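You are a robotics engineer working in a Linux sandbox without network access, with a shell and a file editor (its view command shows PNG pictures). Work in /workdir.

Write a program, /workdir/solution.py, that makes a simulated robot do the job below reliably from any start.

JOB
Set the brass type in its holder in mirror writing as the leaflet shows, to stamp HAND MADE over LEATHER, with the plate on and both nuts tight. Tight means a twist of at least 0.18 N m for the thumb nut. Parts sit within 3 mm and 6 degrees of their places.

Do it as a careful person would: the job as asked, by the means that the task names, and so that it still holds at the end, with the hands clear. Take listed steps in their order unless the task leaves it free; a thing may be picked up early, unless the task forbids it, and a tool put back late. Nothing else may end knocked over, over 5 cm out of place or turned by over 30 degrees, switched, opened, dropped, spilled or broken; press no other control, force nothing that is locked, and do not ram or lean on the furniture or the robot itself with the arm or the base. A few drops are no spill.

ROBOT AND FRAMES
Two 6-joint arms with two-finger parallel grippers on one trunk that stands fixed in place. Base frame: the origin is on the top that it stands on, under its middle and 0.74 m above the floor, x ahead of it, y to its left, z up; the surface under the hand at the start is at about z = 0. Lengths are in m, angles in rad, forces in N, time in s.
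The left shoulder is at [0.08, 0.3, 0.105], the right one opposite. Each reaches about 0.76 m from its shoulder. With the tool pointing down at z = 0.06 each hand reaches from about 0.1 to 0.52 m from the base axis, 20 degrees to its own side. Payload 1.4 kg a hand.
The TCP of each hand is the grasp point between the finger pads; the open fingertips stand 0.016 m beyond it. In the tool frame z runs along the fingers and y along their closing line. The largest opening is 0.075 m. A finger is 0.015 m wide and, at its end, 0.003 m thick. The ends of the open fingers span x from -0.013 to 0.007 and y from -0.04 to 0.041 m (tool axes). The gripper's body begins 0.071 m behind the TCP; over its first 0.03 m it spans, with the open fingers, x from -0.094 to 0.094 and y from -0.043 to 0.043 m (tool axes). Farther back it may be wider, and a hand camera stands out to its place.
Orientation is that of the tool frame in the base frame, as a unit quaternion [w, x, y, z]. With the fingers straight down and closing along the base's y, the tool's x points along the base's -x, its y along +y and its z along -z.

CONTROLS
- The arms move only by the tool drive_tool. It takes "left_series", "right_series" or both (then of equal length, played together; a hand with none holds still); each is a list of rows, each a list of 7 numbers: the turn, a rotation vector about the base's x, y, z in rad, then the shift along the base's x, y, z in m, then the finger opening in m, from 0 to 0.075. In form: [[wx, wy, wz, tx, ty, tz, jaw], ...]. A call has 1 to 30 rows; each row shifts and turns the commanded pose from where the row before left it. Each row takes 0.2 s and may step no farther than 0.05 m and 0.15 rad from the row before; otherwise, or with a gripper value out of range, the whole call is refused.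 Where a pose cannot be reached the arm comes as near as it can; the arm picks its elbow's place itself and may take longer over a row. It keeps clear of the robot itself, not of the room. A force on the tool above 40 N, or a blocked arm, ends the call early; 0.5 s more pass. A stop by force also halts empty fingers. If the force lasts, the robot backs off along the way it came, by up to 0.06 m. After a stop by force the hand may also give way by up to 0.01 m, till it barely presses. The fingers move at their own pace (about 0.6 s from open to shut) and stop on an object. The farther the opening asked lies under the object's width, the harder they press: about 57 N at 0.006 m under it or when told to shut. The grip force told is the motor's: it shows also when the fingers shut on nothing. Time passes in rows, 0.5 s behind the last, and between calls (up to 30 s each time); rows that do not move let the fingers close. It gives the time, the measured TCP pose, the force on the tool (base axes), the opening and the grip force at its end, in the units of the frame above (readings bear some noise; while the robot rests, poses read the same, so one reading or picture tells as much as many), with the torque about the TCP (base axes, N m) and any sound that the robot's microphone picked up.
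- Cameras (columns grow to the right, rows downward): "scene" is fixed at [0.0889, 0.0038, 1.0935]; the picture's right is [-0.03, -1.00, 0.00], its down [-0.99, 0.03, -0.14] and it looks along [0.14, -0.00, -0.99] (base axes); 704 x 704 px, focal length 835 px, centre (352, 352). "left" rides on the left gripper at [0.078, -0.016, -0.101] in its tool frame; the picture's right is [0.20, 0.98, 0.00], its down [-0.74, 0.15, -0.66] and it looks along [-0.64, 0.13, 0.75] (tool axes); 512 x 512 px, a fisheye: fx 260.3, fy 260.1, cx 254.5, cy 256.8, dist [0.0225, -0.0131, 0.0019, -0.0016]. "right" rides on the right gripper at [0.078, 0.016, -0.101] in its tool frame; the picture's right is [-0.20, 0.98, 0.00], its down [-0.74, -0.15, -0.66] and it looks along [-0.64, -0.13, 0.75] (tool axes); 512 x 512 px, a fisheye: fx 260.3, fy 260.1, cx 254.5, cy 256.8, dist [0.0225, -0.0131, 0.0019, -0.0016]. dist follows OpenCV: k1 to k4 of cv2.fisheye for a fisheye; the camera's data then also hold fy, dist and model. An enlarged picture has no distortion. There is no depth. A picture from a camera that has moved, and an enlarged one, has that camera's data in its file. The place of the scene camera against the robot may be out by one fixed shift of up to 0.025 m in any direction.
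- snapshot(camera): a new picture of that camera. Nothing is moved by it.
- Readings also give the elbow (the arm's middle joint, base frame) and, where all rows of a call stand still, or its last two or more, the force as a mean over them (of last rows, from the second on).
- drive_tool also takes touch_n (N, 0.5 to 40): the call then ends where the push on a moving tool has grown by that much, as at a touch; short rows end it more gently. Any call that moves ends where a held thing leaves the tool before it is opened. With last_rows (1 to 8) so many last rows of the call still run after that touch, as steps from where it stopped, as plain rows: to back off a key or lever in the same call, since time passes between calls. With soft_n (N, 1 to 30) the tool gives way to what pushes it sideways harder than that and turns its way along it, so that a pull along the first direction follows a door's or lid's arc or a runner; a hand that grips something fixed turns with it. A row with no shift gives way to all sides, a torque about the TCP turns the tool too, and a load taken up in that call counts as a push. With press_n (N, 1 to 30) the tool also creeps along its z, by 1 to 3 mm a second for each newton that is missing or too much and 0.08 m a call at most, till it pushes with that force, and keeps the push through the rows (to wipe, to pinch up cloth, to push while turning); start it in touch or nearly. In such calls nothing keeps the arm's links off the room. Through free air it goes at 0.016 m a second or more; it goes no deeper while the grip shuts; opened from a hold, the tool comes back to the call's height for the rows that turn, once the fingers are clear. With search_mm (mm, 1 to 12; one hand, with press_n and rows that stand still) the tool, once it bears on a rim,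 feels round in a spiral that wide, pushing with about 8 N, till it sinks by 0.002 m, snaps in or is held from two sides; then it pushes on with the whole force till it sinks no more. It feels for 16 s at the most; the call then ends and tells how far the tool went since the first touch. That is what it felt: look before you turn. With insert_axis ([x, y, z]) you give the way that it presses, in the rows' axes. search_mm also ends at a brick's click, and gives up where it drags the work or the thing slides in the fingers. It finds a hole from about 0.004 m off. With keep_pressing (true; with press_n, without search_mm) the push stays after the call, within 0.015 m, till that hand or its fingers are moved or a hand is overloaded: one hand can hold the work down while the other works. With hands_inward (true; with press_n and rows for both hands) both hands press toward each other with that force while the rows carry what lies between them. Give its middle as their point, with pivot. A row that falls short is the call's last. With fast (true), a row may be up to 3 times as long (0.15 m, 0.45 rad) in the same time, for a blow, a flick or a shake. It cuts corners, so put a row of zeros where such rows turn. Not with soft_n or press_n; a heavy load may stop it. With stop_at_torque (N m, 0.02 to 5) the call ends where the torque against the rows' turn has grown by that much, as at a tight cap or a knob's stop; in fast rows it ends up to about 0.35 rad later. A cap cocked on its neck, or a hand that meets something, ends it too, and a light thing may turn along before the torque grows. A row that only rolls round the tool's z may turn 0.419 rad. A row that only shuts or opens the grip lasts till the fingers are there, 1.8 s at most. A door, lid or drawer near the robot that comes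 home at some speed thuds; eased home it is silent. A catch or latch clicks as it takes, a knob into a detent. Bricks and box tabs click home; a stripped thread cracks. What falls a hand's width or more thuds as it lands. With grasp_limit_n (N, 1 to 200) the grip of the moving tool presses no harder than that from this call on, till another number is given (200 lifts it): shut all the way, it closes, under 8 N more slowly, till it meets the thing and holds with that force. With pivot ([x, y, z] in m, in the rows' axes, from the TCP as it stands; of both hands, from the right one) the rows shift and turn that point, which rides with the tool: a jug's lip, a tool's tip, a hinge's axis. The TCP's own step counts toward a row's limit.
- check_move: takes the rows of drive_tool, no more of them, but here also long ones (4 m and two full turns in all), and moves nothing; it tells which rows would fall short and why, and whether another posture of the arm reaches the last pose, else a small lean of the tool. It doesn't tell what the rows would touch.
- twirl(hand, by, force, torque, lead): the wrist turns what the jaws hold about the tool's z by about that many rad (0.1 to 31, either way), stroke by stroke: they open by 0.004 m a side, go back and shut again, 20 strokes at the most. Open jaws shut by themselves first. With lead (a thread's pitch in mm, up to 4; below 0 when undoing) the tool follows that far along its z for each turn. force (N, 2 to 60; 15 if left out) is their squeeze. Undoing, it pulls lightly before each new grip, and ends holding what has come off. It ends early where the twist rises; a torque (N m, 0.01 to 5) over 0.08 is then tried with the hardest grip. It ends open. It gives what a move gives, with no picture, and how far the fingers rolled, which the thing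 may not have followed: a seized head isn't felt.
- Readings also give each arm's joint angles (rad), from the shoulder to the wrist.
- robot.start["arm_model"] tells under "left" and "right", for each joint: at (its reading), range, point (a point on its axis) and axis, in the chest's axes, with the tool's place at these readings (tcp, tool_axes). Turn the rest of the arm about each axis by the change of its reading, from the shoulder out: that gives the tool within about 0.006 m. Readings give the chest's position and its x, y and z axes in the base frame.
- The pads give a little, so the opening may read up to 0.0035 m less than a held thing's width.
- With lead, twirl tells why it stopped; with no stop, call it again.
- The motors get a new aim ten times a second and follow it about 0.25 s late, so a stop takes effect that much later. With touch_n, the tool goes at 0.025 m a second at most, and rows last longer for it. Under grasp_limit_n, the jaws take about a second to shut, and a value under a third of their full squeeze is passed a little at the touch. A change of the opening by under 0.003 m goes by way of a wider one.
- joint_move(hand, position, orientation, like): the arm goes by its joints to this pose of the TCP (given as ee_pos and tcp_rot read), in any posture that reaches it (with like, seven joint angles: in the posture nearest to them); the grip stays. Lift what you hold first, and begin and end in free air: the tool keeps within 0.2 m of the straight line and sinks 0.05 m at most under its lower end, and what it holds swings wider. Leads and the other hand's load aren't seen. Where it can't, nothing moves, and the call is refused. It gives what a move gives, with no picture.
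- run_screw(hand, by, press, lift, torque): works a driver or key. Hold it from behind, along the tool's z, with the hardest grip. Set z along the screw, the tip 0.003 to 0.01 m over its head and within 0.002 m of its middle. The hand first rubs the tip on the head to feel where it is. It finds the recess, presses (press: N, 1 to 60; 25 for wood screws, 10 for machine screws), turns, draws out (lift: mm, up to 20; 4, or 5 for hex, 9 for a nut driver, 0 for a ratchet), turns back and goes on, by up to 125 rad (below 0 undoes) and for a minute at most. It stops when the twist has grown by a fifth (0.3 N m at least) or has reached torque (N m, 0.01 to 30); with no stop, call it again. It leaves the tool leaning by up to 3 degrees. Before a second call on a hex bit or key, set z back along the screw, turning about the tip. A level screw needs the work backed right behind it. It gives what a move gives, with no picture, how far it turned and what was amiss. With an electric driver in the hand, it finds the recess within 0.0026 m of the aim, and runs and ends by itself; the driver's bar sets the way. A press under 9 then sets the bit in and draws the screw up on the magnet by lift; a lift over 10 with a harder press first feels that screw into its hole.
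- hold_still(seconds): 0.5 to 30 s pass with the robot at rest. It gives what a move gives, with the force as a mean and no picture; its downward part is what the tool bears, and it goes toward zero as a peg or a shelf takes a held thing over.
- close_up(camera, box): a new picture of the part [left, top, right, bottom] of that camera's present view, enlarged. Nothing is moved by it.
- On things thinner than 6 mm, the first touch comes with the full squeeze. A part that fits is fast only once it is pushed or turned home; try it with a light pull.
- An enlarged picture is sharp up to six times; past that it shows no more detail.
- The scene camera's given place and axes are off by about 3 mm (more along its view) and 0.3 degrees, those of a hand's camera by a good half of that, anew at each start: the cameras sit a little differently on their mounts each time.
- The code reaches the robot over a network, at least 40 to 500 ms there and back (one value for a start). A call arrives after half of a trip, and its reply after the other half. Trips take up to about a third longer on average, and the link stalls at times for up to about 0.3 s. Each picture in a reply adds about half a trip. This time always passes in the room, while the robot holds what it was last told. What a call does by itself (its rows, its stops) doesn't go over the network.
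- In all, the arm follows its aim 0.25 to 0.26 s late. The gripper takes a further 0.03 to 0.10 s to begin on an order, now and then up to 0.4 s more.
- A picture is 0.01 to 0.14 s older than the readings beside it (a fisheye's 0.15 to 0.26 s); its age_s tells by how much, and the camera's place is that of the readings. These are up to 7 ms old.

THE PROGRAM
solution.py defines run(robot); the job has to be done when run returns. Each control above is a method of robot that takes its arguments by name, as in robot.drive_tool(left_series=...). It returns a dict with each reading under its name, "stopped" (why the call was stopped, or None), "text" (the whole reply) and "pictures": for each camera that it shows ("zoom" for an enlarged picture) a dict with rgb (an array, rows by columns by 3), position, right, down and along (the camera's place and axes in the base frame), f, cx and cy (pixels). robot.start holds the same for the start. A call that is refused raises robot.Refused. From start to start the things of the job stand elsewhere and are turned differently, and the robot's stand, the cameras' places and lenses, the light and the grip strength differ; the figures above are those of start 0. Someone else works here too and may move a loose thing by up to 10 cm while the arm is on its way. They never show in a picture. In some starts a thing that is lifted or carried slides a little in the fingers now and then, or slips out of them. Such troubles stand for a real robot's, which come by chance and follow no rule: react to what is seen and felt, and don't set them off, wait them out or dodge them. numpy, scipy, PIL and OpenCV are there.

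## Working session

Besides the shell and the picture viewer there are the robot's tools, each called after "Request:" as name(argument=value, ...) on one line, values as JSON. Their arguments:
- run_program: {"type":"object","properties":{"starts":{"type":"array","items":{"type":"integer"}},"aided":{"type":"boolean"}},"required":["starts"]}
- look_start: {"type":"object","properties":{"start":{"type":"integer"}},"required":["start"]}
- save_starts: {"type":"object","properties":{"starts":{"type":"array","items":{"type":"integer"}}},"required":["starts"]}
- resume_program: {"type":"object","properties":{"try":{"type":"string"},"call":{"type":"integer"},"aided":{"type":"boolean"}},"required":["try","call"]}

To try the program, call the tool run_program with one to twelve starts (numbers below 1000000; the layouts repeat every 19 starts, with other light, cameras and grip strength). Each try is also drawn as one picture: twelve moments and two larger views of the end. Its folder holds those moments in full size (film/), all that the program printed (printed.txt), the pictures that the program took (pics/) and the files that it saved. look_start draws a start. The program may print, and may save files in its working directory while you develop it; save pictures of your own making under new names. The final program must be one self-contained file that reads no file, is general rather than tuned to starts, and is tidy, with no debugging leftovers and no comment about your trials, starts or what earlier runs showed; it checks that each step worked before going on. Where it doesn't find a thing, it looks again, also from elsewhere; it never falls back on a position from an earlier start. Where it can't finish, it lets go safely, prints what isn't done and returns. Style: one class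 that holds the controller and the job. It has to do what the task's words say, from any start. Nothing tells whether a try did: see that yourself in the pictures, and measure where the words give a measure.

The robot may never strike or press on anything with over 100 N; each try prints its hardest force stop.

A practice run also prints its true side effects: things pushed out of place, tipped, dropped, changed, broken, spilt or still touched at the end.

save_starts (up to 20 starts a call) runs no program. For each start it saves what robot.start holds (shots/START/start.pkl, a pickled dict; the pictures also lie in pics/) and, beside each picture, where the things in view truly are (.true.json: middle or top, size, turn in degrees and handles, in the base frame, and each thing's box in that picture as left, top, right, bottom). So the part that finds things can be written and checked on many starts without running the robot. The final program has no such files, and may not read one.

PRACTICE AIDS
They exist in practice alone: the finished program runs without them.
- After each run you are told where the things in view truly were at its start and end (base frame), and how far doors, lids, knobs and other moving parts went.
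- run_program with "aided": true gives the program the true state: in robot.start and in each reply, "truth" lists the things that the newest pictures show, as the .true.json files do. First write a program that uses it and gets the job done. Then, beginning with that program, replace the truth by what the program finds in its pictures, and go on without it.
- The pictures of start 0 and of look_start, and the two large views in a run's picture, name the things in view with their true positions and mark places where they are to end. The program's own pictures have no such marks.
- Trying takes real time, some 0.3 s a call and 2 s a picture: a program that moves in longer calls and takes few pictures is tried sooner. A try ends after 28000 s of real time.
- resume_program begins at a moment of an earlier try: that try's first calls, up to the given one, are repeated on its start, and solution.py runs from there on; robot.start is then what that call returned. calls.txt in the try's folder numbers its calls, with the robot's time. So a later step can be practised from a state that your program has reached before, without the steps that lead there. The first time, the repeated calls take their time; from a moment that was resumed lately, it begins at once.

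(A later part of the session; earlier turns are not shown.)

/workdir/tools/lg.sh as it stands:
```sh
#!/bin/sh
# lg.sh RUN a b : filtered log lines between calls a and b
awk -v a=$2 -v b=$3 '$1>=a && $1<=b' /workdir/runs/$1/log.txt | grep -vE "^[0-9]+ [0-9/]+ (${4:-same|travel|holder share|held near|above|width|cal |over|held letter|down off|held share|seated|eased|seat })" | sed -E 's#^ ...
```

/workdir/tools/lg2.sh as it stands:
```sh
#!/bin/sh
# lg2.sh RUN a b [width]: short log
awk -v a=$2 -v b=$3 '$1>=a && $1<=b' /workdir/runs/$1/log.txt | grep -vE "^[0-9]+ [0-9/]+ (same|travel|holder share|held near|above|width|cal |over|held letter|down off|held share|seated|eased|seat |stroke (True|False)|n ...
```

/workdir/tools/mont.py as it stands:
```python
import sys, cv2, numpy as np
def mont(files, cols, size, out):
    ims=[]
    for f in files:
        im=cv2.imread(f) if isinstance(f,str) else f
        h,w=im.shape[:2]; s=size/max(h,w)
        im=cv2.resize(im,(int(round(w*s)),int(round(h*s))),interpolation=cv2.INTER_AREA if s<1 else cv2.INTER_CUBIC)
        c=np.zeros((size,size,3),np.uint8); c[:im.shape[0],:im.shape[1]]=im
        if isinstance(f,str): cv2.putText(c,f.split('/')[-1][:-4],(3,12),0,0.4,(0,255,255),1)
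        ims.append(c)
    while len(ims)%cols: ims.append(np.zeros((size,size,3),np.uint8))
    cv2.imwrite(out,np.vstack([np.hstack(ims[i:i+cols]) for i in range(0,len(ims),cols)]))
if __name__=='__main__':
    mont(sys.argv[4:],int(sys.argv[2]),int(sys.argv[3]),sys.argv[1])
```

Request:
run_program(starts=[64,71,70,72,2,32,34])

```text
start 64: the program ran to its end; ended at 1313 s after 598 calls; force stops 0; side effects: none; picture: runs/033_start64/film.png
truly, at the start (base frame, m): type holder middle [0.218, -0.051, 0.025], turned 71.0 degrees; letter h type middle [0.221, -0.23, 0.013], turned -147.0 degrees; letter a type middle [0.518, -0.114, 0.008], turned 37.0 degrees; letter n type middle [0.332, 0.134, 0.025], turned 180.0 degrees; letter d type middle [0.246, 0.347, 0.025], turned 66.0 degrees; letter m type middle [0.519, 0.255, 0.013], turned 123.0 degrees; letter a type middle [0.364, 0.351, 0.025], turned 177.0 degrees; letter d type middle [0.365, 0.136, 0.025], turned -85.0 degrees; letter e type middle [0.357, 0.269, 0.025], turned 97.0 degrees; diamond type middle [0.217, 0.297, 0.013], turned 27.0 degrees; letter l type middle [0.279, -0.268, 0.025], turned -14.0 degrees; letter e type middle [0.433, -0.236, 0.025], turned -62.0 degrees; letter a type middle [0.394, -0.326, 0.025], turned -41.0 degrees; letter t type middle [0.38, 0.07, 0.025], turned 65.0 degrees; letter e type middle [0.198, -0.275, 0.009], turned 75.0 degrees; diamond type middle [0.202, 0.345, 0.013], turned -60.0 degrees
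truly, at the end (base frame, m): type holder middle [0.215, -0.05, 0.025], turned 71.0 degrees; letter h type middle [0.221, -0.23, 0.013], turned -147.0 degrees; letter a type middle [0.518, -0.114, 0.008], turned 37.0 degrees; letter n type middle [0.332, 0.134, 0.025], turned 180.0 degrees; letter d type middle [0.246, 0.347, 0.025], turned 66.0 degrees; letter m type middle [0.519, 0.255, 0.013], turned 123.0 degrees; letter a type middle [0.364, 0.351, 0.025], turned 177.0 degrees; letter d type middle [0.365, 0.136, 0.025], turned -85.0 degrees; letter e type middle [0.357, 0.269, 0.025], turned 97.0 degrees; diamond type middle [0.217, 0.297, 0.013], turned 27.0 degrees; letter l type middle [0.279, -0.268, 0.025], turned -14.0 degrees; letter e type middle [0.433, -0.236, 0.025], turned -62.0 degrees; letter a type middle [0.394, -0.326, 0.025], turned -41.0 degrees; letter t type middle [0.38, 0.07, 0.025], turned 65.0 degrees; letter h type middle [0.185, -0.296, 0.013], turned 42.0 degrees; letter e type middle [0.198, -0.275, 0.009], turned 75.0 degrees
CRASH Traceback (most recent call last):
  File "solution.py", line 2594, in run
    try: main(job)
         ~~~~^^^^^
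  File "solution.py", line 2598, in main
    job.run()
    ~~~~~~~^^
  File "solution.py", line 2552, in run
    in_order = self.attempt(self.step) if in_order else self.attempt(self.recover, self.survey)
               ~~~~~~~~~~~~^^^^^^^^^^^
  File "solution.py", line 2624, in attempt
    if time.time()-DEV.t0>2300: raise RuntimeError('wall clock')
                                ^^^^^^^^^^^^^^^^^^^^^^^^^^^^^^^^
RuntimeError: wall clock

start 71: the program ran to its end; ended at 852 s after 373 calls; force stops 0; side effects: none; picture: runs/033_start71/film.png
truly, at the start (base frame, m): type holder middle [0.205, -0.095, 0.027], turned -90.0 degrees; letter h type middle [0.107, -0.287, 0.008], turned 176.0 degrees; letter a type middle [0.381, -0.382, 0.025], turned -62.0 degrees; letter n type middle [0.261, -0.079, 0.025], turned -176.0 degrees; letter d type middle [0.307, 0.275, 0.013], turned -96.0 degrees; letter m type middle [0.331, 0.148, 0.025], turned 100.0 degrees; letter a type middle [0.12, 0.259, 0.013], turned 85.0 degrees; letter d type middle [0.147, 0.284, 0.008], turned -136.0 degrees; letter e type middle [0.204, 0.119, 0.025], turned 73.0 degrees; diamond type middle [0.338, 0.188, 0.025], turned 60.0 degrees; letter l type middle [0.312, -0.444, 0.025], turned -44.0 degrees; letter e type middle [0.086, -0.162, 0.013], turned 28.0 degrees; letter a type middle [0.403, -0.205, 0.013], turned 23.0 degrees; letter t type middle [0.401, -0.139, 0.009], turned -111.0 degrees; letter h type middle [0.112, -0.415, 0.013], turned 37.0 degrees; letter e type middle [0.399, -0.331, 0.013], turned 51.0 degrees
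truly, at the end (base frame, m): type holder middle [0.204, -0.095, 0.027], turned -90.0 degrees; letter h type middle [0.107, -0.287, 0.008], turned 176.0 degrees; letter a type middle [0.381, -0.382, 0.025], turned -62.0 degrees; letter n type middle [0.261, -0.079, 0.025], turned -176.0 degrees; letter d type middle [0.307, 0.275, 0.013], turned -96.0 degrees; letter m type middle [0.331, 0.148, 0.025], turned 100.0 degrees; letter a type middle [0.12, 0.259, 0.013], turned 85.0 degrees; letter d type middle [0.147, 0.284, 0.008], turned -136.0 degrees; letter e type middle [0.204, 0.119, 0.025], turned 73.0 degrees; diamond type middle [0.338, 0.188, 0.025], turned 60.0 degrees; letter l type middle [0.312, -0.444, 0.025], turned -44.0 degrees; letter e type middle [0.086, -0.162, 0.013], turned 28.0 degrees; letter a type middle [0.403, -0.205, 0.013], turned 23.0 degrees; letter t type middle [0.401, -0.139, 0.009], turned -111.0 degrees; letter h type middle [0.112, -0.415, 0.013], turned 37.0 degrees; letter e type middle [0.399, -0.331, 0.013], turned 51.0 degrees
Not done: nuts (the hand was stopped as it rose).

start 70: the program ran to its end; ended at 591 s after 256 calls; force stops 0; side effects: none; picture: runs/033_start70/film.png
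truly, at the start (base frame, m): type holder middle [0.189, 0.029, 0.024], turned -40.0 degrees; letter h type middle [0.28, -0.25, 0.025], turned -90.0 degrees; letter a type middle [0.279, -0.124, 0.025], turned 44.0 degrees; letter n type middle [0.365, -0.041, 0.025], turned -177.0 degrees; letter d type middle [0.485, 0.289, 0.025], turned -107.0 degrees; letter m type middle [0.525, 0.11, 0.008], turned 141.0 degrees; letter a type middle [0.397, 0.373, 0.008], turned -86.0 degrees; letter d type middle [0.358, 0.101, 0.025], turned 0.0 degrees; letter e type middle [0.447, 0.152, 0.025], turned -113.0 degrees; diamond type middle [0.278, 0.305, 0.025], turned 62.0 degrees; letter l type middle [0.446, -0.175, 0.025], turned -53.0 degrees; letter e type middle [0.384, -0.276, 0.025], turned -10.0 degrees; letter a type middle [0.355, -0.189, 0.025], turned -148.0 degrees; letter t type middle [0.439, -0.351, 0.025], turned -71.0 degrees; letter h type middle [0.192, -0.158, 0.013], turned 98.0 degrees; letter e type middle [0.265, -0.285, 0.025], turned 1.0 degrees
truly, at the end (base frame, m): type holder middle [0.188, 0.028, 0.024], turned -40.0 degrees; letter h type middle [0.28, -0.25, 0.025], turned -90.0 degrees; letter a type middle [0.279, -0.124, 0.025], turned 44.0 degrees; letter n type middle [0.365, -0.041, 0.025], turned -177.0 degrees; letter d type middle [0.485, 0.289, 0.025], turned -107.0 degrees; letter m type middle [0.525, 0.11, 0.008], turned 141.0 degrees; letter a type middle [0.397, 0.373, 0.008], turned -86.0 degrees; letter d type middle [0.358, 0.101, 0.025], turned 0.0 degrees; letter e type middle [0.447, 0.152, 0.025], turned -113.0 degrees; diamond type middle [0.278, 0.305, 0.025], turned 62.0 degrees; letter l type middle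 [0.446, -0.175, 0.025], turned -53.0 degrees; letter e type middle [0.384, -0.276, 0.025], turned -10.0 degrees; letter a type middle [0.276, -0.2, 0.025], turned -169.0 degrees; letter t type middle [0.439, -0.351, 0.025], turned -71.0 degrees; letter h type middle [0.192, -0.158, 0.013], turned 98.0 degrees; letter e type middle [0.265, -0.285, 0.025], turned 1.0 degrees
Not done: nuts (the hand was stopped as it rose).

start 72: the program ran to its end; ended at 1043 s after 389 calls; force stops 0; side effects: none; picture: runs/033_start72/film.png
truly, at the start (base frame, m): type holder middle [0.141, 0.055, 0.015], turned 92.0 degrees; letter a type middle [0.329, -0.191, 0.025], turned 171.0 degrees; letter n type middle [0.244, 0.262, 0.025], turned 159.0 degrees; letter d type middle [0.42, 0.272, 0.025], turned 142.0 degrees; letter a type middle [0.233, -0.061, 0.025], turned -177.0 degrees; letter d type middle [0.172, 0.279, 0.013], turned 74.0 degrees; letter e type middle [0.173, 0.23, 0.013], turned -102.0 degrees; diamond type middle [0.332, -0.083, 0.025], turned 160.0 degrees; letter l type middle [0.226, 0.08, 0.025], turned -54.0 degrees; letter e type middle [0.33, 0.063, 0.025], turned -53.0 degrees; letter a type middle [0.219, -0.391, 0.025], turned 114.0 degrees; letter t type middle [0.462, -0.331, 0.013], turned -94.0 degrees; letter h type middle [0.248, -0.217, 0.025], turned 137.0 degrees; letter e type middle [0.465, -0.251, 0.008], turned -16.0 degrees; letter r type middle [0.382, 0.304, 0.025], turned -121.0 degrees; diamond type middle [0.381, 0.201, 0.025], turned -118.0 degrees
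truly, at the end (base frame, m): type holder middle [0.142, 0.055, 0.015], turned 92.0 degrees; letter h type middle [0.125, -0.181, 0.013], turned -123.0 degrees; letter a type middle [0.329, -0.191, 0.025], turned 171.0 degrees; letter n type middle [0.244, 0.262, 0.025], turned 159.0 degrees; letter d type middle [0.42, 0.272, 0.025], turned 142.0 degrees; letter m type middle [0.215, -0.161, 0.025], turned -155.0 degrees; letter a type middle [0.233, -0.061, 0.025], turned -177.0 degrees; letter d type middle [0.172, 0.279, 0.013], turned 74.0 degrees; letter e type middle [0.173, 0.23, 0.013], turned -102.0 degrees; diamond type middle [0.332, -0.083, 0.025], turned 160.0 degrees; letter l type middle [0.226, 0.08, 0.025], turned -54.0 degrees; letter e type middle [0.336, 0.011, 0.025], turned -53.0 degrees; letter a type middle [0.219, -0.391, 0.025], turned 114.0 degrees; letter t type middle [0.462, -0.331, 0.013], turned -94.0 degrees; letter h type middle [0.248, -0.217, 0.025], turned 137.0 degrees; letter e type middle [0.465, -0.251, 0.008], turned -16.0 degrees
Not done: nuts (a nut is out of reach).

start 2: the program ran to its end; ended at 742 s after 231 calls; force stops 0; side effects: none; picture: runs/033_start2/film.png
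truly, at the start (base frame, m): type holder middle [0.305, 0.005, 0.027], turned -90.0 degrees; letter h type middle [0.262, -0.278, 0.025], turned 162.0 degrees; letter a type middle [0.242, -0.068, 0.025], turned -29.0 degrees; letter n type middle [0.51, 0.067, 0.009], turned 114.0 degrees; letter d type middle [0.446, 0.263, 0.025], turned -12.0 degrees; letter m type middle [0.42, 0.374, 0.013], turned -166.0 degrees; letter a type middle [0.223, 0.221, 0.009], turned -158.0 degrees; letter d type middle [0.523, 0.304, 0.008], turned -165.0 degrees; letter e type middle [0.185, 0.15, 0.013], turned -175.0 degrees; diamond type middle [0.214, 0.331, 0.013], turned -107.0 degrees; letter l type middle [0.447, -0.196, 0.025], turned 131.0 degrees; letter e type middle [0.215, -0.195, 0.013], turned -19.0 degrees; letter a type middle [0.204, -0.238, 0.013], turned -177.0 degrees; letter t type middle [0.506, -0.228, 0.013], turned -109.0 degrees; letter h type middle [0.345, -0.369, 0.013], turned 36.0 degrees; letter e type middle [0.187, -0.125, 0.013], turned 77.0 degrees
truly, at the end (base frame, m): type holder middle [0.305, 0.005, 0.027], turned -90.0 degrees; letter h type middle [0.262, -0.278, 0.025], turned 162.0 degrees; letter a type middle [0.242, -0.068, 0.025], turned -29.0 degrees; letter n type middle [0.51, 0.067, 0.009], turned 114.0 degrees; letter d type middle [0.446, 0.263, 0.025], turned -12.0 degrees; letter m type middle [0.42, 0.374, 0.013], turned -166.0 degrees; letter a type middle [0.223, 0.221, 0.009], turned -158.0 degrees; letter d type middle [0.523, 0.304, 0.008], turned -165.0 degrees; letter e type middle [0.185, 0.15, 0.013], turned -175.0 degrees; diamond type middle [0.214, 0.331, 0.013], turned -107.0 degrees; letter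 l type middle [0.447, -0.196, 0.025], turned 131.0 degrees; letter e type middle [0.215, -0.195, 0.013], turned -19.0 degrees; letter a type middle [0.204, -0.238, 0.013], turned -177.0 degrees; letter t type middle [0.506, -0.228, 0.013], turned -109.0 degrees; letter h type middle [0.345, -0.369, 0.013], turned 36.0 degrees; letter e type middle [0.187, -0.125, 0.013], turned 77.0 degrees
Not done: nuts (None).

start 32: the program ran to its end; ended at 1305 s after 620 calls; force stops 0; side effects: none; picture: runs/033_start32/film.png
truly, at the start (base frame, m): type holder middle [0.189, 0.029, 0.024], turned -40.0 degrees; letter h type middle [0.28, -0.25, 0.025], turned -90.0 degrees; letter a type middle [0.279, -0.124, 0.025], turned 44.0 degrees; letter n type middle [0.365, -0.041, 0.025], turned -177.0 degrees; letter d type middle [0.485, 0.289, 0.025], turned -107.0 degrees; letter m type middle [0.525, 0.11, 0.008], turned 141.0 degrees; letter a type middle [0.397, 0.373, 0.008], turned -86.0 degrees; letter d type middle [0.358, 0.101, 0.025], turned 0.0 degrees; letter e type middle [0.447, 0.152, 0.025], turned -113.0 degrees; diamond type middle [0.278, 0.305, 0.025], turned 62.0 degrees; letter l type middle [0.446, -0.175, 0.025], turned -53.0 degrees; letter e type middle [0.384, -0.276, 0.025], turned -10.0 degrees; letter a type middle [0.355, -0.189, 0.025], turned -148.0 degrees; letter t type middle [0.439, -0.351, 0.025], turned -71.0 degrees; letter h type middle [0.192, -0.158, 0.013], turned 98.0 degrees; letter e type middle [0.265, -0.285, 0.025], turned 1.0 degrees
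truly, at the end (base frame, m): type holder middle [0.187, 0.03, 0.024], turned -42.0 degrees; letter h type middle [0.28, -0.25, 0.025], turned -90.0 degrees; letter a type middle [0.28, -0.124, 0.025], turned 44.0 degrees; letter n type middle [0.365, -0.041, 0.025], turned -177.0 degrees; letter d type middle [0.485, 0.289, 0.025], turned -107.0 degrees; letter m type middle [0.525, 0.11, 0.008], turned 141.0 degrees; letter a type middle [0.397, 0.373, 0.008], turned -86.0 degrees; letter d type middle [0.358, 0.101, 0.025], turned 0.0 degrees; letter e type middle [0.447, 0.152, 0.025], turned -113.0 degrees; diamond type middle [0.278, 0.305, 0.025], turned 62.0 degrees; letter l type middle [0.447, -0.175, 0.025], turned -53.0 degrees; letter e type middle [0.384, -0.276, 0.025], turned -10.0 degrees; letter a type middle [0.355, -0.189, 0.025], turned -148.0 degrees; letter t type middle [0.439, -0.351, 0.025], turned -71.0 degrees; letter h type middle [0.192, -0.158, 0.013], turned 98.0 degrees; letter e type middle [0.265, -0.285, 0.025], turned 1.0 degrees
The type is set, the plate is on and both nuts are tight.

start 34: the program ran to its end; ended at 967 s after 500 calls; force stops 0; side effects: none; picture: runs/033_start34/film.png
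truly, at the start (base frame, m): type holder middle [0.141, 0.055, 0.015], turned 92.0 degrees; letter h type middle [0.125, -0.181, 0.013], turned -123.0 degrees; letter a type middle [0.329, -0.191, 0.025], turned 171.0 degrees; letter n type middle [0.244, 0.262, 0.025], turned 159.0 degrees; letter d type middle [0.42, 0.272, 0.025], turned 142.0 degrees; letter m type middle [0.215, -0.161, 0.025], turned -155.0 degrees; letter a type middle [0.233, -0.061, 0.025], turned -177.0 degrees; letter d type middle [0.172, 0.279, 0.013], turned 74.0 degrees; letter e type middle [0.173, 0.23, 0.013], turned -102.0 degrees; diamond type middle [0.332, -0.083, 0.025], turned 160.0 degrees; letter l type middle [0.226, 0.08, 0.025], turned -54.0 degrees; letter e type middle [0.33, 0.063, 0.025], turned -53.0 degrees; letter a type middle [0.219, -0.391, 0.025], turned 114.0 degrees; letter t type middle [0.462, -0.331, 0.013], turned -94.0 degrees; letter h type middle [0.248, -0.217, 0.025], turned 137.0 degrees; letter e type middle [0.465, -0.251, 0.008], turned -16.0 degrees
truly, at the end (base frame, m): type holder middle [0.144, 0.054, 0.015], turned 91.0 degrees; letter h type middle [0.125, -0.181, 0.013], turned -123.0 degrees; letter a type middle [0.329, -0.191, 0.025], turned 171.0 degrees; letter n type middle [0.244, 0.262, 0.025], turned 159.0 degrees; letter d type middle [0.42, 0.272, 0.025], turned 142.0 degrees; letter m type middle [0.215, -0.161, 0.025], turned -155.0 degrees; letter a type middle [0.233, -0.061, 0.025], turned -177.0 degrees; letter d type middle [0.172, 0.279, 0.013], turned 74.0 degrees; letter e type middle [0.173, 0.23, 0.013], turned -102.0 degrees; diamond type middle [0.332, -0.083, 0.025], turned 160.0 degrees; letter l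 type middle [0.226, 0.08, 0.025], turned -54.0 degrees; letter e type middle [0.33, 0.063, 0.025], turned -53.0 degrees; letter a type middle [0.219, -0.391, 0.025], turned 114.0 degrees; letter t type middle [0.462, -0.331, 0.013], turned -94.0 degrees; letter h type middle [0.248, -0.217, 0.025], turned 137.0 degrees; letter e type middle [0.465, -0.251, 0.008], turned -16.0 degrees
The type is set, the plate is on and both nuts are tight.
```

```bash
cd /workdir; for s in 32 34 2; do echo "=== $s"; sh tools/lg2.sh 033_start$s 0 9999 150 | grep -vE " (over|pushed) " | tail -n +2 | head -75; done
```

```text
=== 32
12 9 holder [0.42, 0.84, 0.46, 0.29, 0.32, 0.27, 0.26, 0.84]
12 27 survey []
31 40 calibrated [1 1 1 1 1 1 1 1 1 1]
51 55 calibrated [1 1 1 1 1 1 1 1 1 1]
51 55 take plate right moves 1 cost 0.83 [ 0.432 -0.017 0.027] tool pitch 29 side -0 head -91
54 56 relocate None None score 0.96 [ 0.3 -0.3 -0. 0.4 0.1 0. ] 
77 59 plate share 0.95 [ 0.62 0. 0.66 -0.39 -0.28 0.09]
80 59 take nut left moves 1 cost 1.20 [0.259 0.38 0.005] tool pitch -0 side 0 head -90
83 59 relocate None None score 0.78 [-2.4 -2.7 0.4 -0.1 -0.8 -6.3] 
96 61 stroke left 29
115 61 PULL TEST
116 61 faint 25.1 left joints allow a turn about the tool's z of: [4.014, -0.175] 6.2
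117 61 stopped stopped in row 8 (left hand): the held thing left the tool; the commanded pose is now the measured one [0.2, 0.6, 0.4]
117 61 TROUBLE the hand was stopped as it rose
133 70 holder [0.7, 0.88, 0.32, 0.28, 0.29, 0.25, 0.33, 0.79]
133 86 survey []
133 87 stroke right 30
139 87 faint 24.5 right joints allow a turn about the tool's z of: [4.014, -0.175] 4.1
140 87 stopped stopped in row 7 (right hand): the held thing left the tool; the commanded pose is now the measured one [0.7, 2.0, 0.6]
140 87 TROUBLE the hand was stopped as it rose
156 95 holder [0.7, 0.88, 0.32, 0.27, 0.27, 0.27, 0.31, 0.81]
156 111 survey []
156 111 stroke right 30
162 112 faint 24.5 right joints allow a turn about the tool's z of: [4.014, -0.175] 2.9
163 112 stopped stopped in row 8 (right hand): the held thing left the tool; the commanded pose is now the measured one [-0.1, 0.4, -0.3]
163 112 TROUBLE the hand was stopped as it rose
179 119 holder [0.7, 0.88, 0.33, 0.28, 0.29, 0.26, 0.32, 0.79]
179 133 survey []
179 134 stroke right 30
214 135 stopped stopped in row 23 (right hand): the torque grew by the amount asked; the commanded pose is now the measured one [-0.2, -0.6, 0.1]
233 135 firm True [0.07 0.11 0.15 0.26 0.25 0.26 0.28 0.26 0.31 0.35 0.42 0.38 0.54]
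238 136 take nut right moves 2 cost 5.01 [ 0.213 -0.367 0.013] tool pitch -13 side -0 head -179
241 139 tipped 0.94 69 rest 0.96 70
241 139 relocate None None score 0.96 [-0.6 2.2 -2.3 0.9 -0.6 0.1] 
246 141 stage 0 [ 0.155 -0.081 0.011] tip 38 pitch 40 side -0 head -60
254 141 relocate None None score 0.87 [ -0.8 1.6 1.3 -0.4 -0.2 144.4] 
255 142 take nut right moves 1 cost 1.48 [ 0.156 -0.08 0.005] tool pitch -0 side -0 head 174
258 142 relocate None None score 0.82 [ 2.8 -2.2 -0.4 0.7 0.7 5.4] 
273 144 stroke left 9
282 144 faint 25.1 left joints allow a turn about the tool's z of: [3.665, -0.698] 6.2
284 144 pulled 25.1 left joints allow a turn about the tool's z of: [3.665, -0.698] 6.2
286 152 stage 2 [0.278 0.056 0.017] tip 0 pitch 0 side 0 head 30
294 152 relocate None None score 0.76 [ 0.6 0.3 -0.4 -44.8 174.2 -0.3] 
294 160 take nut left moves 4 cost 6.94 [0.277 0.056 0.017] tool pitch 0 side -0 head 31
296 160 relocate None None score 0.73 [ -0.3 0.7 -0.5 -179.8 2.2 0.7] 
300 175 stage 2 [0.278 0.056 0.017] tip 0 pitch 1 side -0 head -180
308 175 relocate None None score 0.79 [ 0.9 1.1 -1.6 -45.3 -173.1 -0.5] 
308 185 take nut left moves 4 cost 7.04 [0.278 0.058 0.017] tool pitch 14 side -0 head 179
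310 185 relocate None None score 0.78 [ -0.3 0.7 -0.8 179.9 -0.2 0.1] 
315 203 stage 2 [0.291 0.186 0.017] tip 0 pitch 14 side -1 head 120
323 203 relocate None None score 0.77 [ -1.7 0.9 -0.9 -158.1 85.9 -0.5] 
324 206 take nut left moves 3 cost 5.70 [0.29 0.187 0.017] tool pitch -29 side -0 head 87
327 207 relocate None None score 0.78 [ -1.7 -0.1 -0. 179.7 -6.6 0.6] 
332 213 stage 1 [0.291 0.196 0.025] tip 14 pitch 47 side 0 head 90
340 214 relocate None None score 0.77 [ -2. -1.3 -2.5 0.5 178.6 0.2] 
341 215 take nut left moves 2 cost 3.73 [0.289 0.202 0.025] tool pitch -24 side -0 head 88
344 216 relocate None None score 1.00 [ -0.6 -0.2 2.3 2.4 -0.5 -179.5] 
349 218 stage 0 [0.291 0.186 0.023] tip 37 pitch 40 side -0 head -150
357 218 relocate None None score 0.78 [ -0.3 4. 0.8 -0.1 -0.6 -120.9] 
358 218 take nut left moves 1 cost 1.37 [0.289 0.185 0.017] tool pitch -0 side 0 head -151
361 219 relocate None None score 0.78 [-2. -1.7 1.5 -0.7 0.8 1.2] 
380 221 stroke left 8
587 223 stopped stopped in row 4 (left hand): the torque grew by the amount asked; the commanded pose is now the measured one [0.4, -0.5, 0.3]
612 223 firm True [0.08 0.12 0.1 0.13 0.19 0.2 0.21 0.29 0.26 0.25 0.16 0.1 0.17 0.19 0.32 0.34 0.37 0.44 0.5 ]
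=== 34
12 6 plate 0.8 [ 0.367 -0.053 0.024]
12 9 plate 0.8 [ 0.367 -0.053 0.024]
12 11 plate 0.8 [ 0.367 -0.053 0.024]
12 15 holder [0.96, 0.96, 0.44, 0.27, 0.32, 0.49, 0.28, 0.34]
12 34 survey []
30 47 calibrated [1 1 1 1 1 1 1 1 1]
53 61 calibrated [1 1 1 1 1 1 1]
53 61 take plate right moves 1 cost 0.88 [ 0.365 -0.053 0.027] tool pitch 21 side -0 head -90
56 61 relocate None None score 0.95 [-0.6 -1.7 -0.8 1.2 -0.2 -0.1] 
71 63 plate share 0.94 [-0.3 -0.48 -0.33 0.11 0.43 -0.03]
71 63 take nut right moves 1 cost 1.23 [ 0.268 -0.23 0.017] tool pitch 0 side 0 head -90
74 63 relocate None None score 0.77 [-0.5 -0.5 -0.5 -1.2 0.6 3.3] 
90 66 stroke right 21
114 66 PULL TEST
115 66 faint 25.3 right joints allow a turn about the tool's z of: [2.967, -1.396] 5.7
116 66 stopped stopped in row 7 (right hand): the held thing left the tool; the commanded pose is now the measured one [-0.1, 2.7, 0.3]
116 66 TROUBLE the hand was stopped as it rose
132 82 survey []
132 82 stroke left 25
170 83 stopped stopped in row 20 (left hand): the torque grew by the amount asked; the commanded pose is now the measured one [-0.5, 1.9, 0.3]
192 83 firm True [0.01 0.04 0.1 0.12 0.1 0.16 0.19 0.19 0.2 0.25 0.32 0.29 0.32 0.45 0.42]
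196 87 take nut left moves 3 cost 5.07 [0.416 0.139 0.025] tool pitch 14 side -0 head -169
199 91 tipped 1.03 83 rest 0.40 6
199 91 relocate None None score 1.03 [ 4. -12. 10.8 -31.9 -40. -76.7] ASKEW
199 91 take nut left moves 0 cost 1.21 [0.426 0.145 0.013] tool pitch 14 side 0 head -176
201 93 tipped 1.02 75 rest 0.47 6
201 93 relocate None None score 1.02 [-0.4 0.2 0.2 -0. -0. -3.3] ASKEW
204 93 stage 0 [0.242 0.147 0.026] tip 45 pitch 14 side 0 head 90
211 93 relocate None None score 0.77 [-6.8 -1.4 1. 0.7 0.9 89.7] 
212 93 take nut left moves 1 cost 1.03 [0.241 0.154 0.017] tool pitch -0 side -0 head 90
215 93 relocate None None score 0.74 [-0.5 0.8 0.1 0. 0.1 1. ] 
230 95 stroke left 7
426 97 stopped stopped in row 7 (left hand): the held thing left the tool; the commanded pose is now the measured one [0.3, 0.6, 0.6]
455 97 firm False [0.02 0.03 0.05 0.02 0.06 0.02 0.03 0.04 0.07 0.06 0.08 0.05 0.01 0.03 0.07 0.02 0.06 0.05 0.03 0.03 0.02 0.02 0.01]
466 98 stopped stopped in row 5 (left hand): the torque grew by the amount asked; the commanded pose is now the measured one [-0.3, 0.1, 0.2]
492 98 firm True [0.08 0.29 0.24 0.27 0.21 0.26 0.25 0.32 0.32 0.24 0.37 0.23 0.15 0.16 0.1 0.15 0.21 0.36 0.4 0.49]
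=== 2
12 9 holder [0.97, 0.41, 0.33, 0.28, 0.34, 0.96, 0.28, 0.32]
12 25 survey []
30 38 calibrated [1 1 1 1 1 1 1 1 1 1 1 1]
49 50 calibrated [1 1 1 1 1 1 1 1 1 1 1 1]
49 50 take plate right moves 1 cost 0.92 [0.421 0.006 0.027] tool pitch 29 side -0 head -90
51 50 relocate None None score 0.97 [ 0.8 0.4 -0.3 0.7 -0.1 -0.1] 
68 52 plate share 0.95 [-0.18 -0.57 0.54 -0.31 -0.48 -0.26]
68 52 FLIP
71 66 take nut left moves 4 cost 7.18 [0.331 0.291 0.017] tool pitch 0 side -0 head -119
74 66 relocate None None score 0.83 [ -2.6 -0.9 -0.6 179. 1.2 0.3] 
78 84 stage 2 [0.306 0.226 0.017] tip 0 pitch 1 side -0 head 60
86 84 relocate None None score 0.80 [ -1.7 -0.1 0.3 1.5 179.7 -1.1] 
86 93 take nut left moves 4 cost 6.51 [0.307 0.226 0.017] tool pitch -0 side -0 head 61
88 96 tipped 0.76 46 rest 0.69 46
88 96 relocate None None score 0.69 [ 0. 0.3 0.4 179.9 6.3 0.6] 
92 113 stage 2 [0.306 0.226 0.017] tip 0 pitch 1 side -0 head -120
100 113 relocate None None score 0.78 [ 1.5 1. -0.1 1.9 -179.5 -1.3] 
100 122 take nut left moves 4 cost 6.51 [0.304 0.227 0.017] tool pitch -0 side 0 head -121
102 122 relocate None None score 0.76 [ -0.1 1.3 -0. 179.9 2.2 -0.2] 
106 138 stage 2 [0.306 0.226 0.017] tip 0 pitch 1 side -0 head 60
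114 138 relocate None None score 0.80 [ 0.2 0.3 0.4 -0.2 -179.8 1.9] 
114 152 take nut left moves 4 cost 6.77 [0.305 0.226 0.017] tool pitch -0 side -1 head 60
116 152 relocate None None score 0.75 [ -0.3 1.5 0.9 179.5 5. -0.4] 
120 168 stage 2 [0.306 0.226 0.017] tip 0 pitch 8 side -0 head -120
128 168 relocate None None score 0.85 [ -0.7 -2.2 -0.8 0.8 180. 1.8] 
128 180 take nut left moves 4 cost 6.81 [0.306 0.224 0.017] tool pitch -0 side -1 head -119
130 180 relocate None None score 0.78 [ -0.4 1. -0.1 -179.8 -0.6 -0.1] 
134 196 stage 2 [0.306 0.226 0.017] tip 0 pitch 8 side -0 head 60
142 196 relocate None None score 0.79 [ 0.4 -0.3 0. 3.5 179.7 -0.8] 
142 205 take nut left moves 4 cost 7.23 [0.305 0.226 0.017] tool pitch 0 side -0 head 62
144 205 relocate None None score 0.78 [ 0. 0.7 0.2 -179.7 -2.5 0.2] 
149 222 stage 2 [0.335 0.266 0.017] tip 0 pitch 1 side 0 head -90
158 222 relocate None None score 0.78 [ 0.7 -2.4 -1.4 -46.8 173.8 0.6] 
158 231 take nut left moves 4 cost 7.28 [0.336 0.264 0.017] tool pitch 14 side -0 head -90
160 231 relocate None None score 0.80 [ -0.1 0.3 -0.9 179.6 2. -0.4] 
160 240 take nut left moves 4 cost 7.38 [0.336 0.264 0.017] tool pitch 7 side -1 head -121
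162 240 relocate None None score 0.81 [ 0.4 0.2 -0.5 -179.8 3.9 -0.4] 
166 258 stage 2 [0.306 0.226 0.017] tip 0 pitch 14 side -0 head 60
174 258 relocate None None score 0.84 [ 1.6 1.4 -0.6 3.3 -179.9 1. ] 
174 268 take nut left moves 4 cost 7.31 [0.304 0.227 0.017] tool pitch 7 side -0 head 58
176 268 relocate None None score 0.80 [ 0.5 -0.5 -0.3 -179.7 5.5 1.1] 
176 278 take nut left moves 4 cost 7.32 [0.304 0.227 0.017] tool pitch -13 side 0 head 61
178 278 relocate None None score 0.78 [ 0.1 -0.7 0.7 179. -9.1 0.2] 
182 295 stage 2 [0.306 0.236 0.017] tip 0 pitch -13 side 0 head -120
191 295 relocate None None score 0.81 [ 0.6 -1.6 -1.1 -12.2 179.4 1. ] 
191 304 take nut left moves 4 cost 7.32 [0.305 0.234 0.017] tool pitch -24 side -0 head -98
193 304 relocate None None score 0.75 [ -0.2 0.9 1.2 -178.9 10.3 -0.5] 
193 314 take nut left moves 4 cost 7.48 [0.305 0.233 0.017] tool pitch -0 side 0 head -121
195 314 relocate None None score 0.81 [ 1.6 -0.4 -0.2 178.9 -1.7 0.4] 
199 331 stage 2 [0.305 0.276 0.017] tip 0 pitch 1 side -0 head 90
207 331 relocate None None score 0.76 [ -1.1 0.7 -0.5 48.2 -173.3 2. ] 
207 342 take nut left moves 4 cost 7.65 [0.306 0.277 0.017] tool pitch 14 side -0 head 89
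209 342 relocate None None score 0.84 [ -0.2 1.2 -0.6 180. 0.4 -0. ] 
209 352 take nut left moves 4 cost 7.88 [0.306 0.275 0.017] tool pitch 7 side 0 head -91
212 352 relocate None None score 0.80 [ -0.9 -1.2 0.6 178.6 -2.8 -0.4] 
212 361 take nut left moves 4 cost 7.00 [0.305 0.276 0.017] tool pitch 0 side 0 head -120
214 361 relocate None None score 0.84 [ -0. 0.1 -0.7 179.4 0.4 1. ] 
214 372 take nut left moves 4 cost 7.06 [0.305 0.276 0.017] tool pitch 14 side 1 head -90
216 372 relocate None None score 0.85 [ -0.4 -0.4 -0.3 -179.6 -0. 0.9] 
220 391 stage 2 [0.295 0.266 0.017] tip 0 pitch 1 side -0 head 90
228 392 relocate None None score 0.82 [ 0.7 1.1 -0.8 -0.2 -179.7 1.3] 
```

```bash
cd /workdir; for s in 72 64 71 70; do echo "=== $s"; sh tools/lg2.sh 033_start$s 0 9999 130 | grep -vE " (over|pushed|faint|stopped|survey) " | awk '{k=$3" "$4" "$5; if (k!=last) print; last=k}' | head -42; done
```

```text
=== 72
12 5 plate 0.0 0.0
12 20 holder [0.9, 0.48, 0.78, 0.45, 0.44, 0.9, 0.45, 0.39]
33 40 calibrated [1 1 1 1 1 1]
63 51 plate 0.96 [ 0.394 -0.057 0.026]
67 53 sweep [ 0.291 -0.031 0.02 ] [('E', False, [0.338, 0.053, 0.024]), ('A', False, [0.24, -0.071, 0.025]), ('*', False, [0.34, -
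67 56 askew nut [([0.35, 0.043, 0.022], '-1.00 0')]
67 56 sweep [ 0.291 -0.031 0.02 ] []
71 60 sweep [0.417 0.119 0.02 ] []
71 67 askew nut [([0.452, 0.142, 0.022], '0.90 72'), ([0.451, 0.142, 0.022], '0.90 72'), ([0.45, 0.14, 0.042], '0.90 72'), ([0.452
71 67 sweep [0.417 0.119 0.02 ] [('nut', True, [0.453, 0.144, 0.011])]
71 75 askew nut [([0.382, 0.079, 0.042], '-1.00 0'), ([0.496, 0.158, 0.022], '-1.00 0'), ([0.417, 0.074, 0.022], '-1.00 0'), ([0.4
71 75 sweep [0.417 0.119 0.02 ] []
75 76 sweep [0.492 0.219 0.008] []
75 76 askew nut []
75 76 sweep [0.492 0.219 0.008] []
77 77 sweep [ 0.441 -0.056 0.04 ] []
77 85 askew nut [([0.414, 0.017, 0.042], '-1.00 0'), ([0.416, 0.019, 0.022], '-1.00 0'), ([0.414, 0.019, 0.042], '-1.00 0'), ([0.4
77 85 sweep [ 0.441 -0.056 0.04 ] []
83 87 sweep [ 0.266 -0.181 0.02 ] [('H', False, [0.253, -0.229, 0.024]), ('M', False, [0.22, -0.173, 0.024]), ('nut', False, [0.29
83 87 take plate right moves 2 cost 2.26 [ 0.394 -0.057 0.026] tool pitch 21 side -2 head -89
86 87 relocate None None score 0.94 [-1.8 -0.1 1.5 2.8 0.1 -0. ] 
103 89 plate share 0.96 [ 0.3 -0.36 0.37 0.11 0.48 -0.05]
106 89 take nut left moves 0 cost 1.52 [0.453 0.144 0.011] tool pitch 14 side 0 head -174
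109 91 tipped 1.06 65 rest 0.54 14
109 91 relocate None None score 1.06 [-0.5 -0.3 3.2 -0.1 -0.7 -0.7] ASKEW
113 91 stage 0 [0.267 0.144 0.026] tip 44 pitch 14 side 0 head -176
120 91 relocate None None score 0.81 [-11. 1.2 0.2 0.2 0.2 0.4] 
120 91 take nut left moves 1 cost 0.60 [0.256 0.145 0.017] tool pitch 0 side 0 head -150
123 92 relocate None None score 0.77 [-1.7 -0.2 0.3 -0.7 0.5 2.3] 
139 93 stroke left 25
159 94 PULL TEST
177 105 holder [0.88, 0.38, 0.38, 0.75, 0.77, 0.31, 0.36, 0.38]
177 114 stroke left 25
251 116 firm True [0.08 0.12 0.13 0.09 0.12 0.13 0.14 0.09 0.08 0.1 0.1 0.11 0.08 0.12 0.07 0.12 0.1 0.13 0.16 0.39 0.55]
255 118 take nut left moves 2 cost 3.40 [ 0.294 -0.235 0.017] tool pitch 37 side -0 head 119
258 120 tipped 0.86 49 rest 0.59 37
258 120 relocate None None score 0.86 [ 1.5 -1.9 4.8 -1.4 -0.7 0.6] ASKEW
261 120 TROUBLE the fingers did not get round a nut
276 130 holder [0.89, 0.37, 0.37, 0.34, 0.41, 0.8, 0.39, 0.4]
277 139 take nut right moves 0 cost 1.44 [ 0.296 -0.237 0.022] tool pitch -0 side -0 head -113
280 140 tipped 0.82 42 rest 0.85 70
280 140 relocate None None score 0.85 [-0.6 2.3 -4.5 -0.2 0.6 2. ] 
=== 64
12 6 plate 0.42 [0.14 0.022 0.029]
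12 8 plate 0.46 [ 0.317 -0.349 0.045]
12 11 plate 0.6 [0.118 0.022 0.031]
12 18 holder [0.38, 0.37, 0.38, 0.41, 0.32, 0.36, 0.41, 0.35]
35 25 calibrated [1 1 1 1 1 1 1]
37 26 holder [0.95, 0.95, 0.76, 0.49, 0.39, 0.55, 0.43, 0.53]
56 50 calibrated [1 1 1 1 1 1]
85 62 plate 0.89 [0.421 0.001 0.021]
87 64 sweep [0.317 0.278 0.02 ] [('K', False, [0.378, 0.188, 0.025]), ('piece', False, [0.228, 0.345, 0.024]), ('A', False, [0.346
87 68 askew nut [([0.223, 0.309, 0.042], '-1.00 0')]
87 68 sweep [0.317 0.278 0.02 ] []
91 71 sweep [0.292 0.128 0.02 ] [('T', False, [0.363, 0.067, 0.025]), ('R', False, [0.231, 0.113, 0.024]), ('D', False, [0.348, 0.
91 71 askew nut []
91 71 sweep [0.292 0.128 0.02 ] []
93 72 sweep [ 0.318 -0.022 0.02 ] [('nut', False, [0.359, -0.09, 0.016])]
93 73 take plate left moves 1 cost 0.80 [0.419 0.004 0.027] tool pitch 29 side 0 head 90
95 73 relocate None None score 0.96 [-1.8 -0.3 -1.3 0.3 0.2 0.2] 
134 79 plate share 0.62 [-2.55 0.23 0.84 0.32 -0.7 0.14]
134 79 FLIP
134 83 take nut left moves 3 cost 5.17 [0.301 0.338 0.017] tool pitch -29 side -0 head 89
136 83 relocate None None score 0.77 [ -1.9 0.3 1.8 -179.5 0.5 0. ] 
140 91 stage 1 [ 0.283 -0.117 0.025] tip 14 pitch 47 side 0 head 60
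147 91 relocate None None score 0.73 [ 3.5 -1.1 -2.9 0.1 175.2 0. ] 
148 103 take nut left moves 2 cost 3.29 [ 0.289 -0.114 0.025] tool pitch -13 side 30 head 62
150 103 relocate None None score 0.99 [ 1.4 0.9 1.1 -179.6 -0.3 -0.3] 
154 116 stage 0 [ 0.283 -0.117 0.022] tip 30 pitch 47 side -0 head 60
161 116 relocate None None score 0.80 [ 0.3 -3.3 -0.2 0.5 0.3 -121.6] 
161 116 take nut left moves 1 cost 1.12 [ 0.286 -0.115 0.017] tool pitch -0 side 0 head -122
164 116 relocate None None score 0.78 [-1. -0.4 -0.3 -0.7 -0.1 2.7] 
168 117 take nut right moves 1 cost 1.15 [ 0.285 -0.115 0.017] tool pitch -0 side 0 head -89
172 117 relocate None None score 0.77 [-0.7 -2.2 -0.4 0.3 0.1 -0.5] 
207 122 stroke right 11
214 122 pulled 25.0 right joints allow a turn about the tool's z of: [1.571, -2.967] 5.4
216 130 stage 2 [ 0.323 -0.007 0.017] tip 0 pitch 0 side -0 head -150
224 130 relocate None None score 0.82 [ 1.5 -1.3 -0.7 -174.7 -42.4 -1. ] 
224 130 take nut right moves 1 cost 0.80 [ 0.359 -0.09 0.016] tool pitch 0 side 1 head 179
226 130 relocate None None score 0.82 [ 1.5 -3.2 0.7 -0.6 -0.7 0.3] 
232 131 TROUBLE a part slipped out of the fingers
245 140 holder [0.4, 0.4, 0.41, 0.34, 0.37, 0.41, 0.4, 0.3]
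249 156 sweep [ 0.193 -0.147 0.04 ] [('H', False, [0.205, -0.232, 0.013]), ('nut', False, [0.278, -0.1, 0.017])]
249 156 take nut right moves 1 cost 0.74 [ 0.278 -0.1 0.017] tool pitch -0 side -1 head 120
251 156 relocate None None score 0.80 [ 1.1 -4.3 -0.1 -0.1 -0.6 2.8] 
=== 71
12 5 plate 0.96 [ 0.345 -0.099 0.025]
12 9 holder [0.41, 0.38, 0.38, 0.43, 0.33, 0.31, 0.31, 0.33]
33 19 calibrated [1 1 1 1 1 1 1 1 1 1]
35 21 holder [0.77, 0.56, 0.55, 0.42, 0.44, 0.46, 0.4, 0.38]
51 50 calibrated [1 1 1 1 1 1 1 1 1 1 1]
72 64 take plate right moves 1 cost 0.69 [ 0.344 -0.099 0.027] tool pitch 21 side -0 head -90
74 65 relocate None None score 0.88 [-1.8 -0.7 1.3 1.3 -0.2 0.1] 
91 66 plate share 0.91 [ 0.44 -0.17 0.08 0.12 -0.5 0.24]
91 66 FLIP
92 76 take nut right moves 4 cost 7.16 [0.21 0.233 0.017] tool pitch 29 side -0 head -89
95 77 relocate None None score 0.80 [ -0.4 -2.5 -4.8 -179.3 -1.8 -0.3] 
96 85 take nut right moves 4 cost 7.05 [0.21 0.241 0.017] tool pitch 37 side 0 head -120
99 85 relocate None None score 0.82 [ 0.9 7.8 -5.9 179.9 -1.4 -0. ] 
106 100 stage 2 [0.359 0.051 0.017] tip 0 pitch 37 side 0 head -90
113 101 relocate None None score 0.77 [ 1.1 -1.7 -3. -174.7 -42.4 0.6] 
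113 105 take nut right moves 3 cost 4.86 [0.36 0.058 0.017] tool pitch 44 side -0 head -87
115 107 tipped 0.75 40 rest 0.47 19
115 107 relocate None None score 0.75 [ -1.3 7.4 -4.3 178.7 17.8 -0.2] ASKEW
115 108 take nut right moves 0 cost 1.03 [0.359 0.05 0.021] tool pitch 14 side -0 head -106
117 109 tipped 0.79 39 rest 0.77 54
117 109 relocate None None score 0.77 [ 0.9 -3.8 2.4 -178.9 14.1 0.2] 
117 113 take nut right moves 3 cost 4.72 [0.361 0.055 0.017] tool pitch 44 side -1 head -89
119 115 tipped 0.84 50 rest 0.46 16
119 115 relocate None None score 0.84 [ -1.9 4.1 -3.9 178.9 17.3 0.3] ASKEW
119 115 take nut right moves 0 cost 0.94 [0.359 0.051 0.021] tool pitch 14 side 0 head -108
121 117 tipped 0.71 29 rest 0.70 38
121 117 relocate None None score 0.70 [ 0.9 -1.7 3.3 -179. 18. -0.2] 
121 123 take nut right moves 3 cost 4.57 [0.361 0.053 0.017] tool pitch 44 side -0 head -89
126 126 stage 1 [0.359 0.051 0.025] tip 14 pitch -33 side 0 head 120
133 126 relocate None None score 1.04 [ 0.3 1.4 -3.2 0. -179.5 1.6] 
136 128 take nut left moves 2 cost 3.37 [0.36 0.048 0.025] tool pitch 29 side -0 head 121
140 128 relocate None None score 0.71 [ 0.4 0.1 -0.4 178.4 -0.1 0.8] 
144 131 stage 0 [0.359 0.051 0.022] tip 28 pitch -33 side -0 head -120
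152 131 relocate None None score 0.72 [ -0.2 -1.8 -1.1 0. 0.2 -153.6] 
152 131 take nut left moves 1 cost 0.63 [0.36 0.053 0.017] tool pitch 0 side -0 head -124
154 131 relocate None None score 0.75 [ 2.9 0.4 -0.3 -0.4 0.4 2.7] 
162 132 slip left [0.214 0.023 0.066]
163 132 TROUBLE a part slipped out of the fingers
178 147 take nut right moves 1 cost 1.31 [0.282 0.016 0.017] tool pitch -0 side 0 head 180
182 148 relocate None None score 0.77 [ 0.8 -1.5 0.9 -0.3 2.2 0.2] 
195 149 stroke right 29
202 150 pulled 24.3 right joints allow a turn about the tool's z of: [4.014, -0.175] 5.8
=== 70
12 5 plate 0.99 [ 0.442 -0.008 0.026]
12 9 holder [0.4, 0.86, 0.39, 0.29, 0.31, 0.87, 0.86, 0.26]
31 34 calibrated [1 1 1 1 1 1 1 1 1 1 1 1]
52 47 take plate right moves 1 cost 0.83 [ 0.441 -0.008 0.027] tool pitch 29 side -0 head -91
54 48 relocate None None score 0.94 [ 0. -0.8 0.8 1.1 -0.1 -0.2] 
77 50 plate share 0.97 [ 0.48 -0.36 0.41 -0.57 -0.59 -0.33]
80 50 take nut left moves 1 cost 1.16 [0.27 0.39 0.005] tool pitch -0 side 0 head -91
83 51 relocate None None score 0.84 [-1.9 -0.8 1.4 -0.8 -1. -5.8] 
123 56 stroke left 29
143 56 PULL TEST
161 69 stroke right 30
185 76 holder [0.91, 0.91, 0.39, 0.29, 0.35, 0.24, 0.26, 0.27]
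185 85 stroke right 30
210 93 holder [0.92, 0.92, 0.34, 0.29, 0.35, 0.92, 0.24, 0.25]
210 103 stroke right 30
233 112 holder [0.92, 0.91, 0.36, 0.29, 0.35, 0.31, 0.91, 0.25]
233 122 stroke right 30
256 130 holder [0.92, 0.91, 0.33, 0.29, 0.35, 0.91, 0.25, 0.26]
```

```bash
cd /workdir; for x in "72 280" "64 251" "71 202"; do set -- $x; echo "=== $1"; sh tools/lg2.sh 033_start$1 $2 9999 110 | grep -vE " (over|pushed|faint|stopped|survey|holder|tipped) " | awk '{k=$3" "$4" "$5; if (k!=last) print; last=k}' | head -30; done; sh tools/lg.sh 033_start71 111 120 | cut -c1-150 | head -30
```

```text
=== 72
280 140 relocate None None score 0.85 [-0.6 2.3 -4.5 -0.2 0.6 2. ] 
286 144 stage 0 [0.256 0.004 0.017] tip 0 pitch 8 side 0 head -120
289 144 TROUBLE a part slipped out of the fingers
308 166 sweep [ 0.266 -0.006 0.02 ] [('piece', False, [0.343, 0.001, 0.024]), ('nut', False, [0.292, -0.077, 0
311 166 take nut left moves 1 cost 2.01 [ 0.292 -0.077 0.016] tool pitch -0 side 0 head -150
315 166 relocate None None score 0.81 [-0.7 2.4 2. -0.7 0.5 1.6] 
330 168 stroke left 6
330 168 TROUBLE a nut is out of reach
345 191 stroke left 6
345 191 TROUBLE a nut is out of reach
356 210 stroke left 6
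356 210 TROUBLE a nut is out of reach
367 229 stroke left 6
367 229 TROUBLE a nut is out of reach
378 251 stroke left 6
378 251 TROUBLE a nut is out of reach
=== 64
251 156 relocate None None score 0.80 [ 1.1 -4.3 -0.1 -0.1 -0.6 2.8] 
284 161 stroke right 11
328 161 PULL TEST
346 181 stroke right 11
477 206 firm True [0.08 0.09 0.14 0.12 0.23 0.19 0.16 0.27 0.26 0.27 0.29 0.33 0.26 0.07 0.01 0.11 0.2 0.3 0.2
481 212 take nut right moves 3 cost 5.06 [ 0.324 -0.005 0.017] tool pitch 44 side 1 head -88
484 215 relocate None None score 0.75 [ -6.7 86.9 -40.7 -62. 12.6 -10.4] ASKEW
484 215 take nut right moves 0 cost 0.76 [ 0.322 -0.092 0.058] tool pitch 14 side -0 head -70
486 216 relocate None None score 0.38 [ -10.8 -56.5 -21.8 -116.8 -16.7 -16.1] 
486 216 TROUBLE a nut is not where it was
503 241 sweep [ 0.318 -0.072 0.02 ] [('nut', False, [0.28, -0.062, 0.017])]
503 242 take nut right moves 1 cost 0.71 [ 0.28 -0.062 0.017] tool pitch 0 side -0 head 120
505 242 relocate None None score 0.79 [-0.4 -2.5 0.4 1. 0.4 -4.2] 
517 243 stroke right 29
524 244 pulled 25.2 right joints allow a turn about the tool's z of: [4.014, -0.175] 5.4
526 251 stage 2 [ 0.303 -0.057 0.017] tip 0 pitch 0 side -0 head 150
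535 252 relocate None None score 0.75 [ -1.2 -0.1 -0.2 172.7 -50.2 1.1] 
535 261 take nut right moves 4 cost 6.61 [ 0.302 -0.056 0.017] tool pitch 0 side -0 head 152
537 261 relocate None None score 0.73 [ 0.7 0.9 -0.3 -179.6 -6.6 -0. ] 
541 276 stage 2 [ 0.303 -0.057 0.017] tip 0 pitch 1 side 0 head -180
548 276 relocate None None score 0.77 [ 0.3 -1.1 -0.5 -172.3 -51.6 -0.4] 
549 284 take nut right moves 4 cost 6.63 [ 0.303 -0.056 0.017] tool pitch -0 side 0 head -153
551 284 relocate None None score 0.79 [ 0.1 -0.5 -0.1 179.4 -2. 1.3] 
557 302 stage 2 [ 0.293 -0.077 0.017] tip 0 pitch 1 side -0 head -120
565 302 relocate None None score 0.74 [ -0.9 0.4 -0.7 173.2 46.6 1.5] 
566 311 take nut right moves 4 cost 6.86 [ 0.293 -0.078 0.017] tool pitch 7 side 0 head -120
569 311 relocate None None score 0.75 [ 0.1 -0.3 0.1 -179.5 -3.8 -0.4] 
569 322 take nut right moves 4 cost 6.95 [ 0.293 -0.077 0.017] tool pitch 0 side -0 head 177
572 322 relocate None None score 0.77 [ 0.4 1.7 -0.1 -179. 4.2 0.5] 
576 343 stage 2 [ 0.313 -0.037 0.017] tip 0 pitch 1 side -0 head -150
=== 71
202 150 pulled 24.3 right joints allow a turn about the tool's z of: [4.014, -0.175] 5.8
204 157 stage 2 [ 0.339 -0.079 0.017] tip 0 pitch -0 side 0 head -30
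211 157 relocate None None score 0.71 [ 0.8 0.8 -1.4 42.2 174.2 0.3] 
211 157 take nut right moves 1 cost 0.64 [ 0.344 -0.274 0.017] tool pitch -0 side 0 head -91
213 157 relocate None None score 0.76 [ 0.1 -1.6 1. -1.7 0.1 0.9] 
244 162 stroke right 29
265 162 PULL TEST
283 186 stroke left 29
335 201 TROUBLE the grip missed the nut on its stud
350 225 stroke left 29
113 266 relocate None None score 0.77 [   1.1   -1.7   -3.  -174.7  -42.4    0.6] 
113 266 take nut right moves 3 cost 4.86 [0.36  0.058 0.017] tool pitch 44 side -0 head -87
115 273 tipped 0.75 40 rest 0.47 19
115 273 relocate None None score 0.75 [ -1.3   7.4  -4.3 178.7  17.8  -0.2] ASKEW
115 273 take nut right moves 0 cost 1.03 [0.359 0.05  0.021] tool pitch 14 side -0 head -106
117 278 tipped 0.79 39 rest 0.77 54
117 278 relocate None None score 0.77 [   0.9   -3.8    2.4 -178.9   14.1    0.2] 
117 278 take nut right moves 3 cost 4.72 [0.361 0.055 0.017] tool pitch 44 side -1 head -89
119 286 tipped 0.84 50 rest 0.46 16
119 286 relocate None None score 0.84 [ -1.9   4.1  -3.9 178.9  17.3   0.3] ASKEW
119 286 take nut right moves 0 cost 0.94 [0.359 0.051 0.021] tool pitch 14 side 0 head -108
```

```bash
cd /workdir; python3 tools/mont.py /tmp/o.jpg 4 380 runs/033_start71/s0113_rel.jpg runs/033_start71/s0115_rel.jpg runs/033_start71/s0117_rel.jpg runs/033_start71/s0119_rel.jpg runs/033_start72/s0258_rel.jpg runs/033_start72/s0280_rel.jpg runs/033_start34/s0199_rel.jpg runs/033_start72/film/$(ls runs/033_start72/film | tail -1)
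```

```text
(no output)
```

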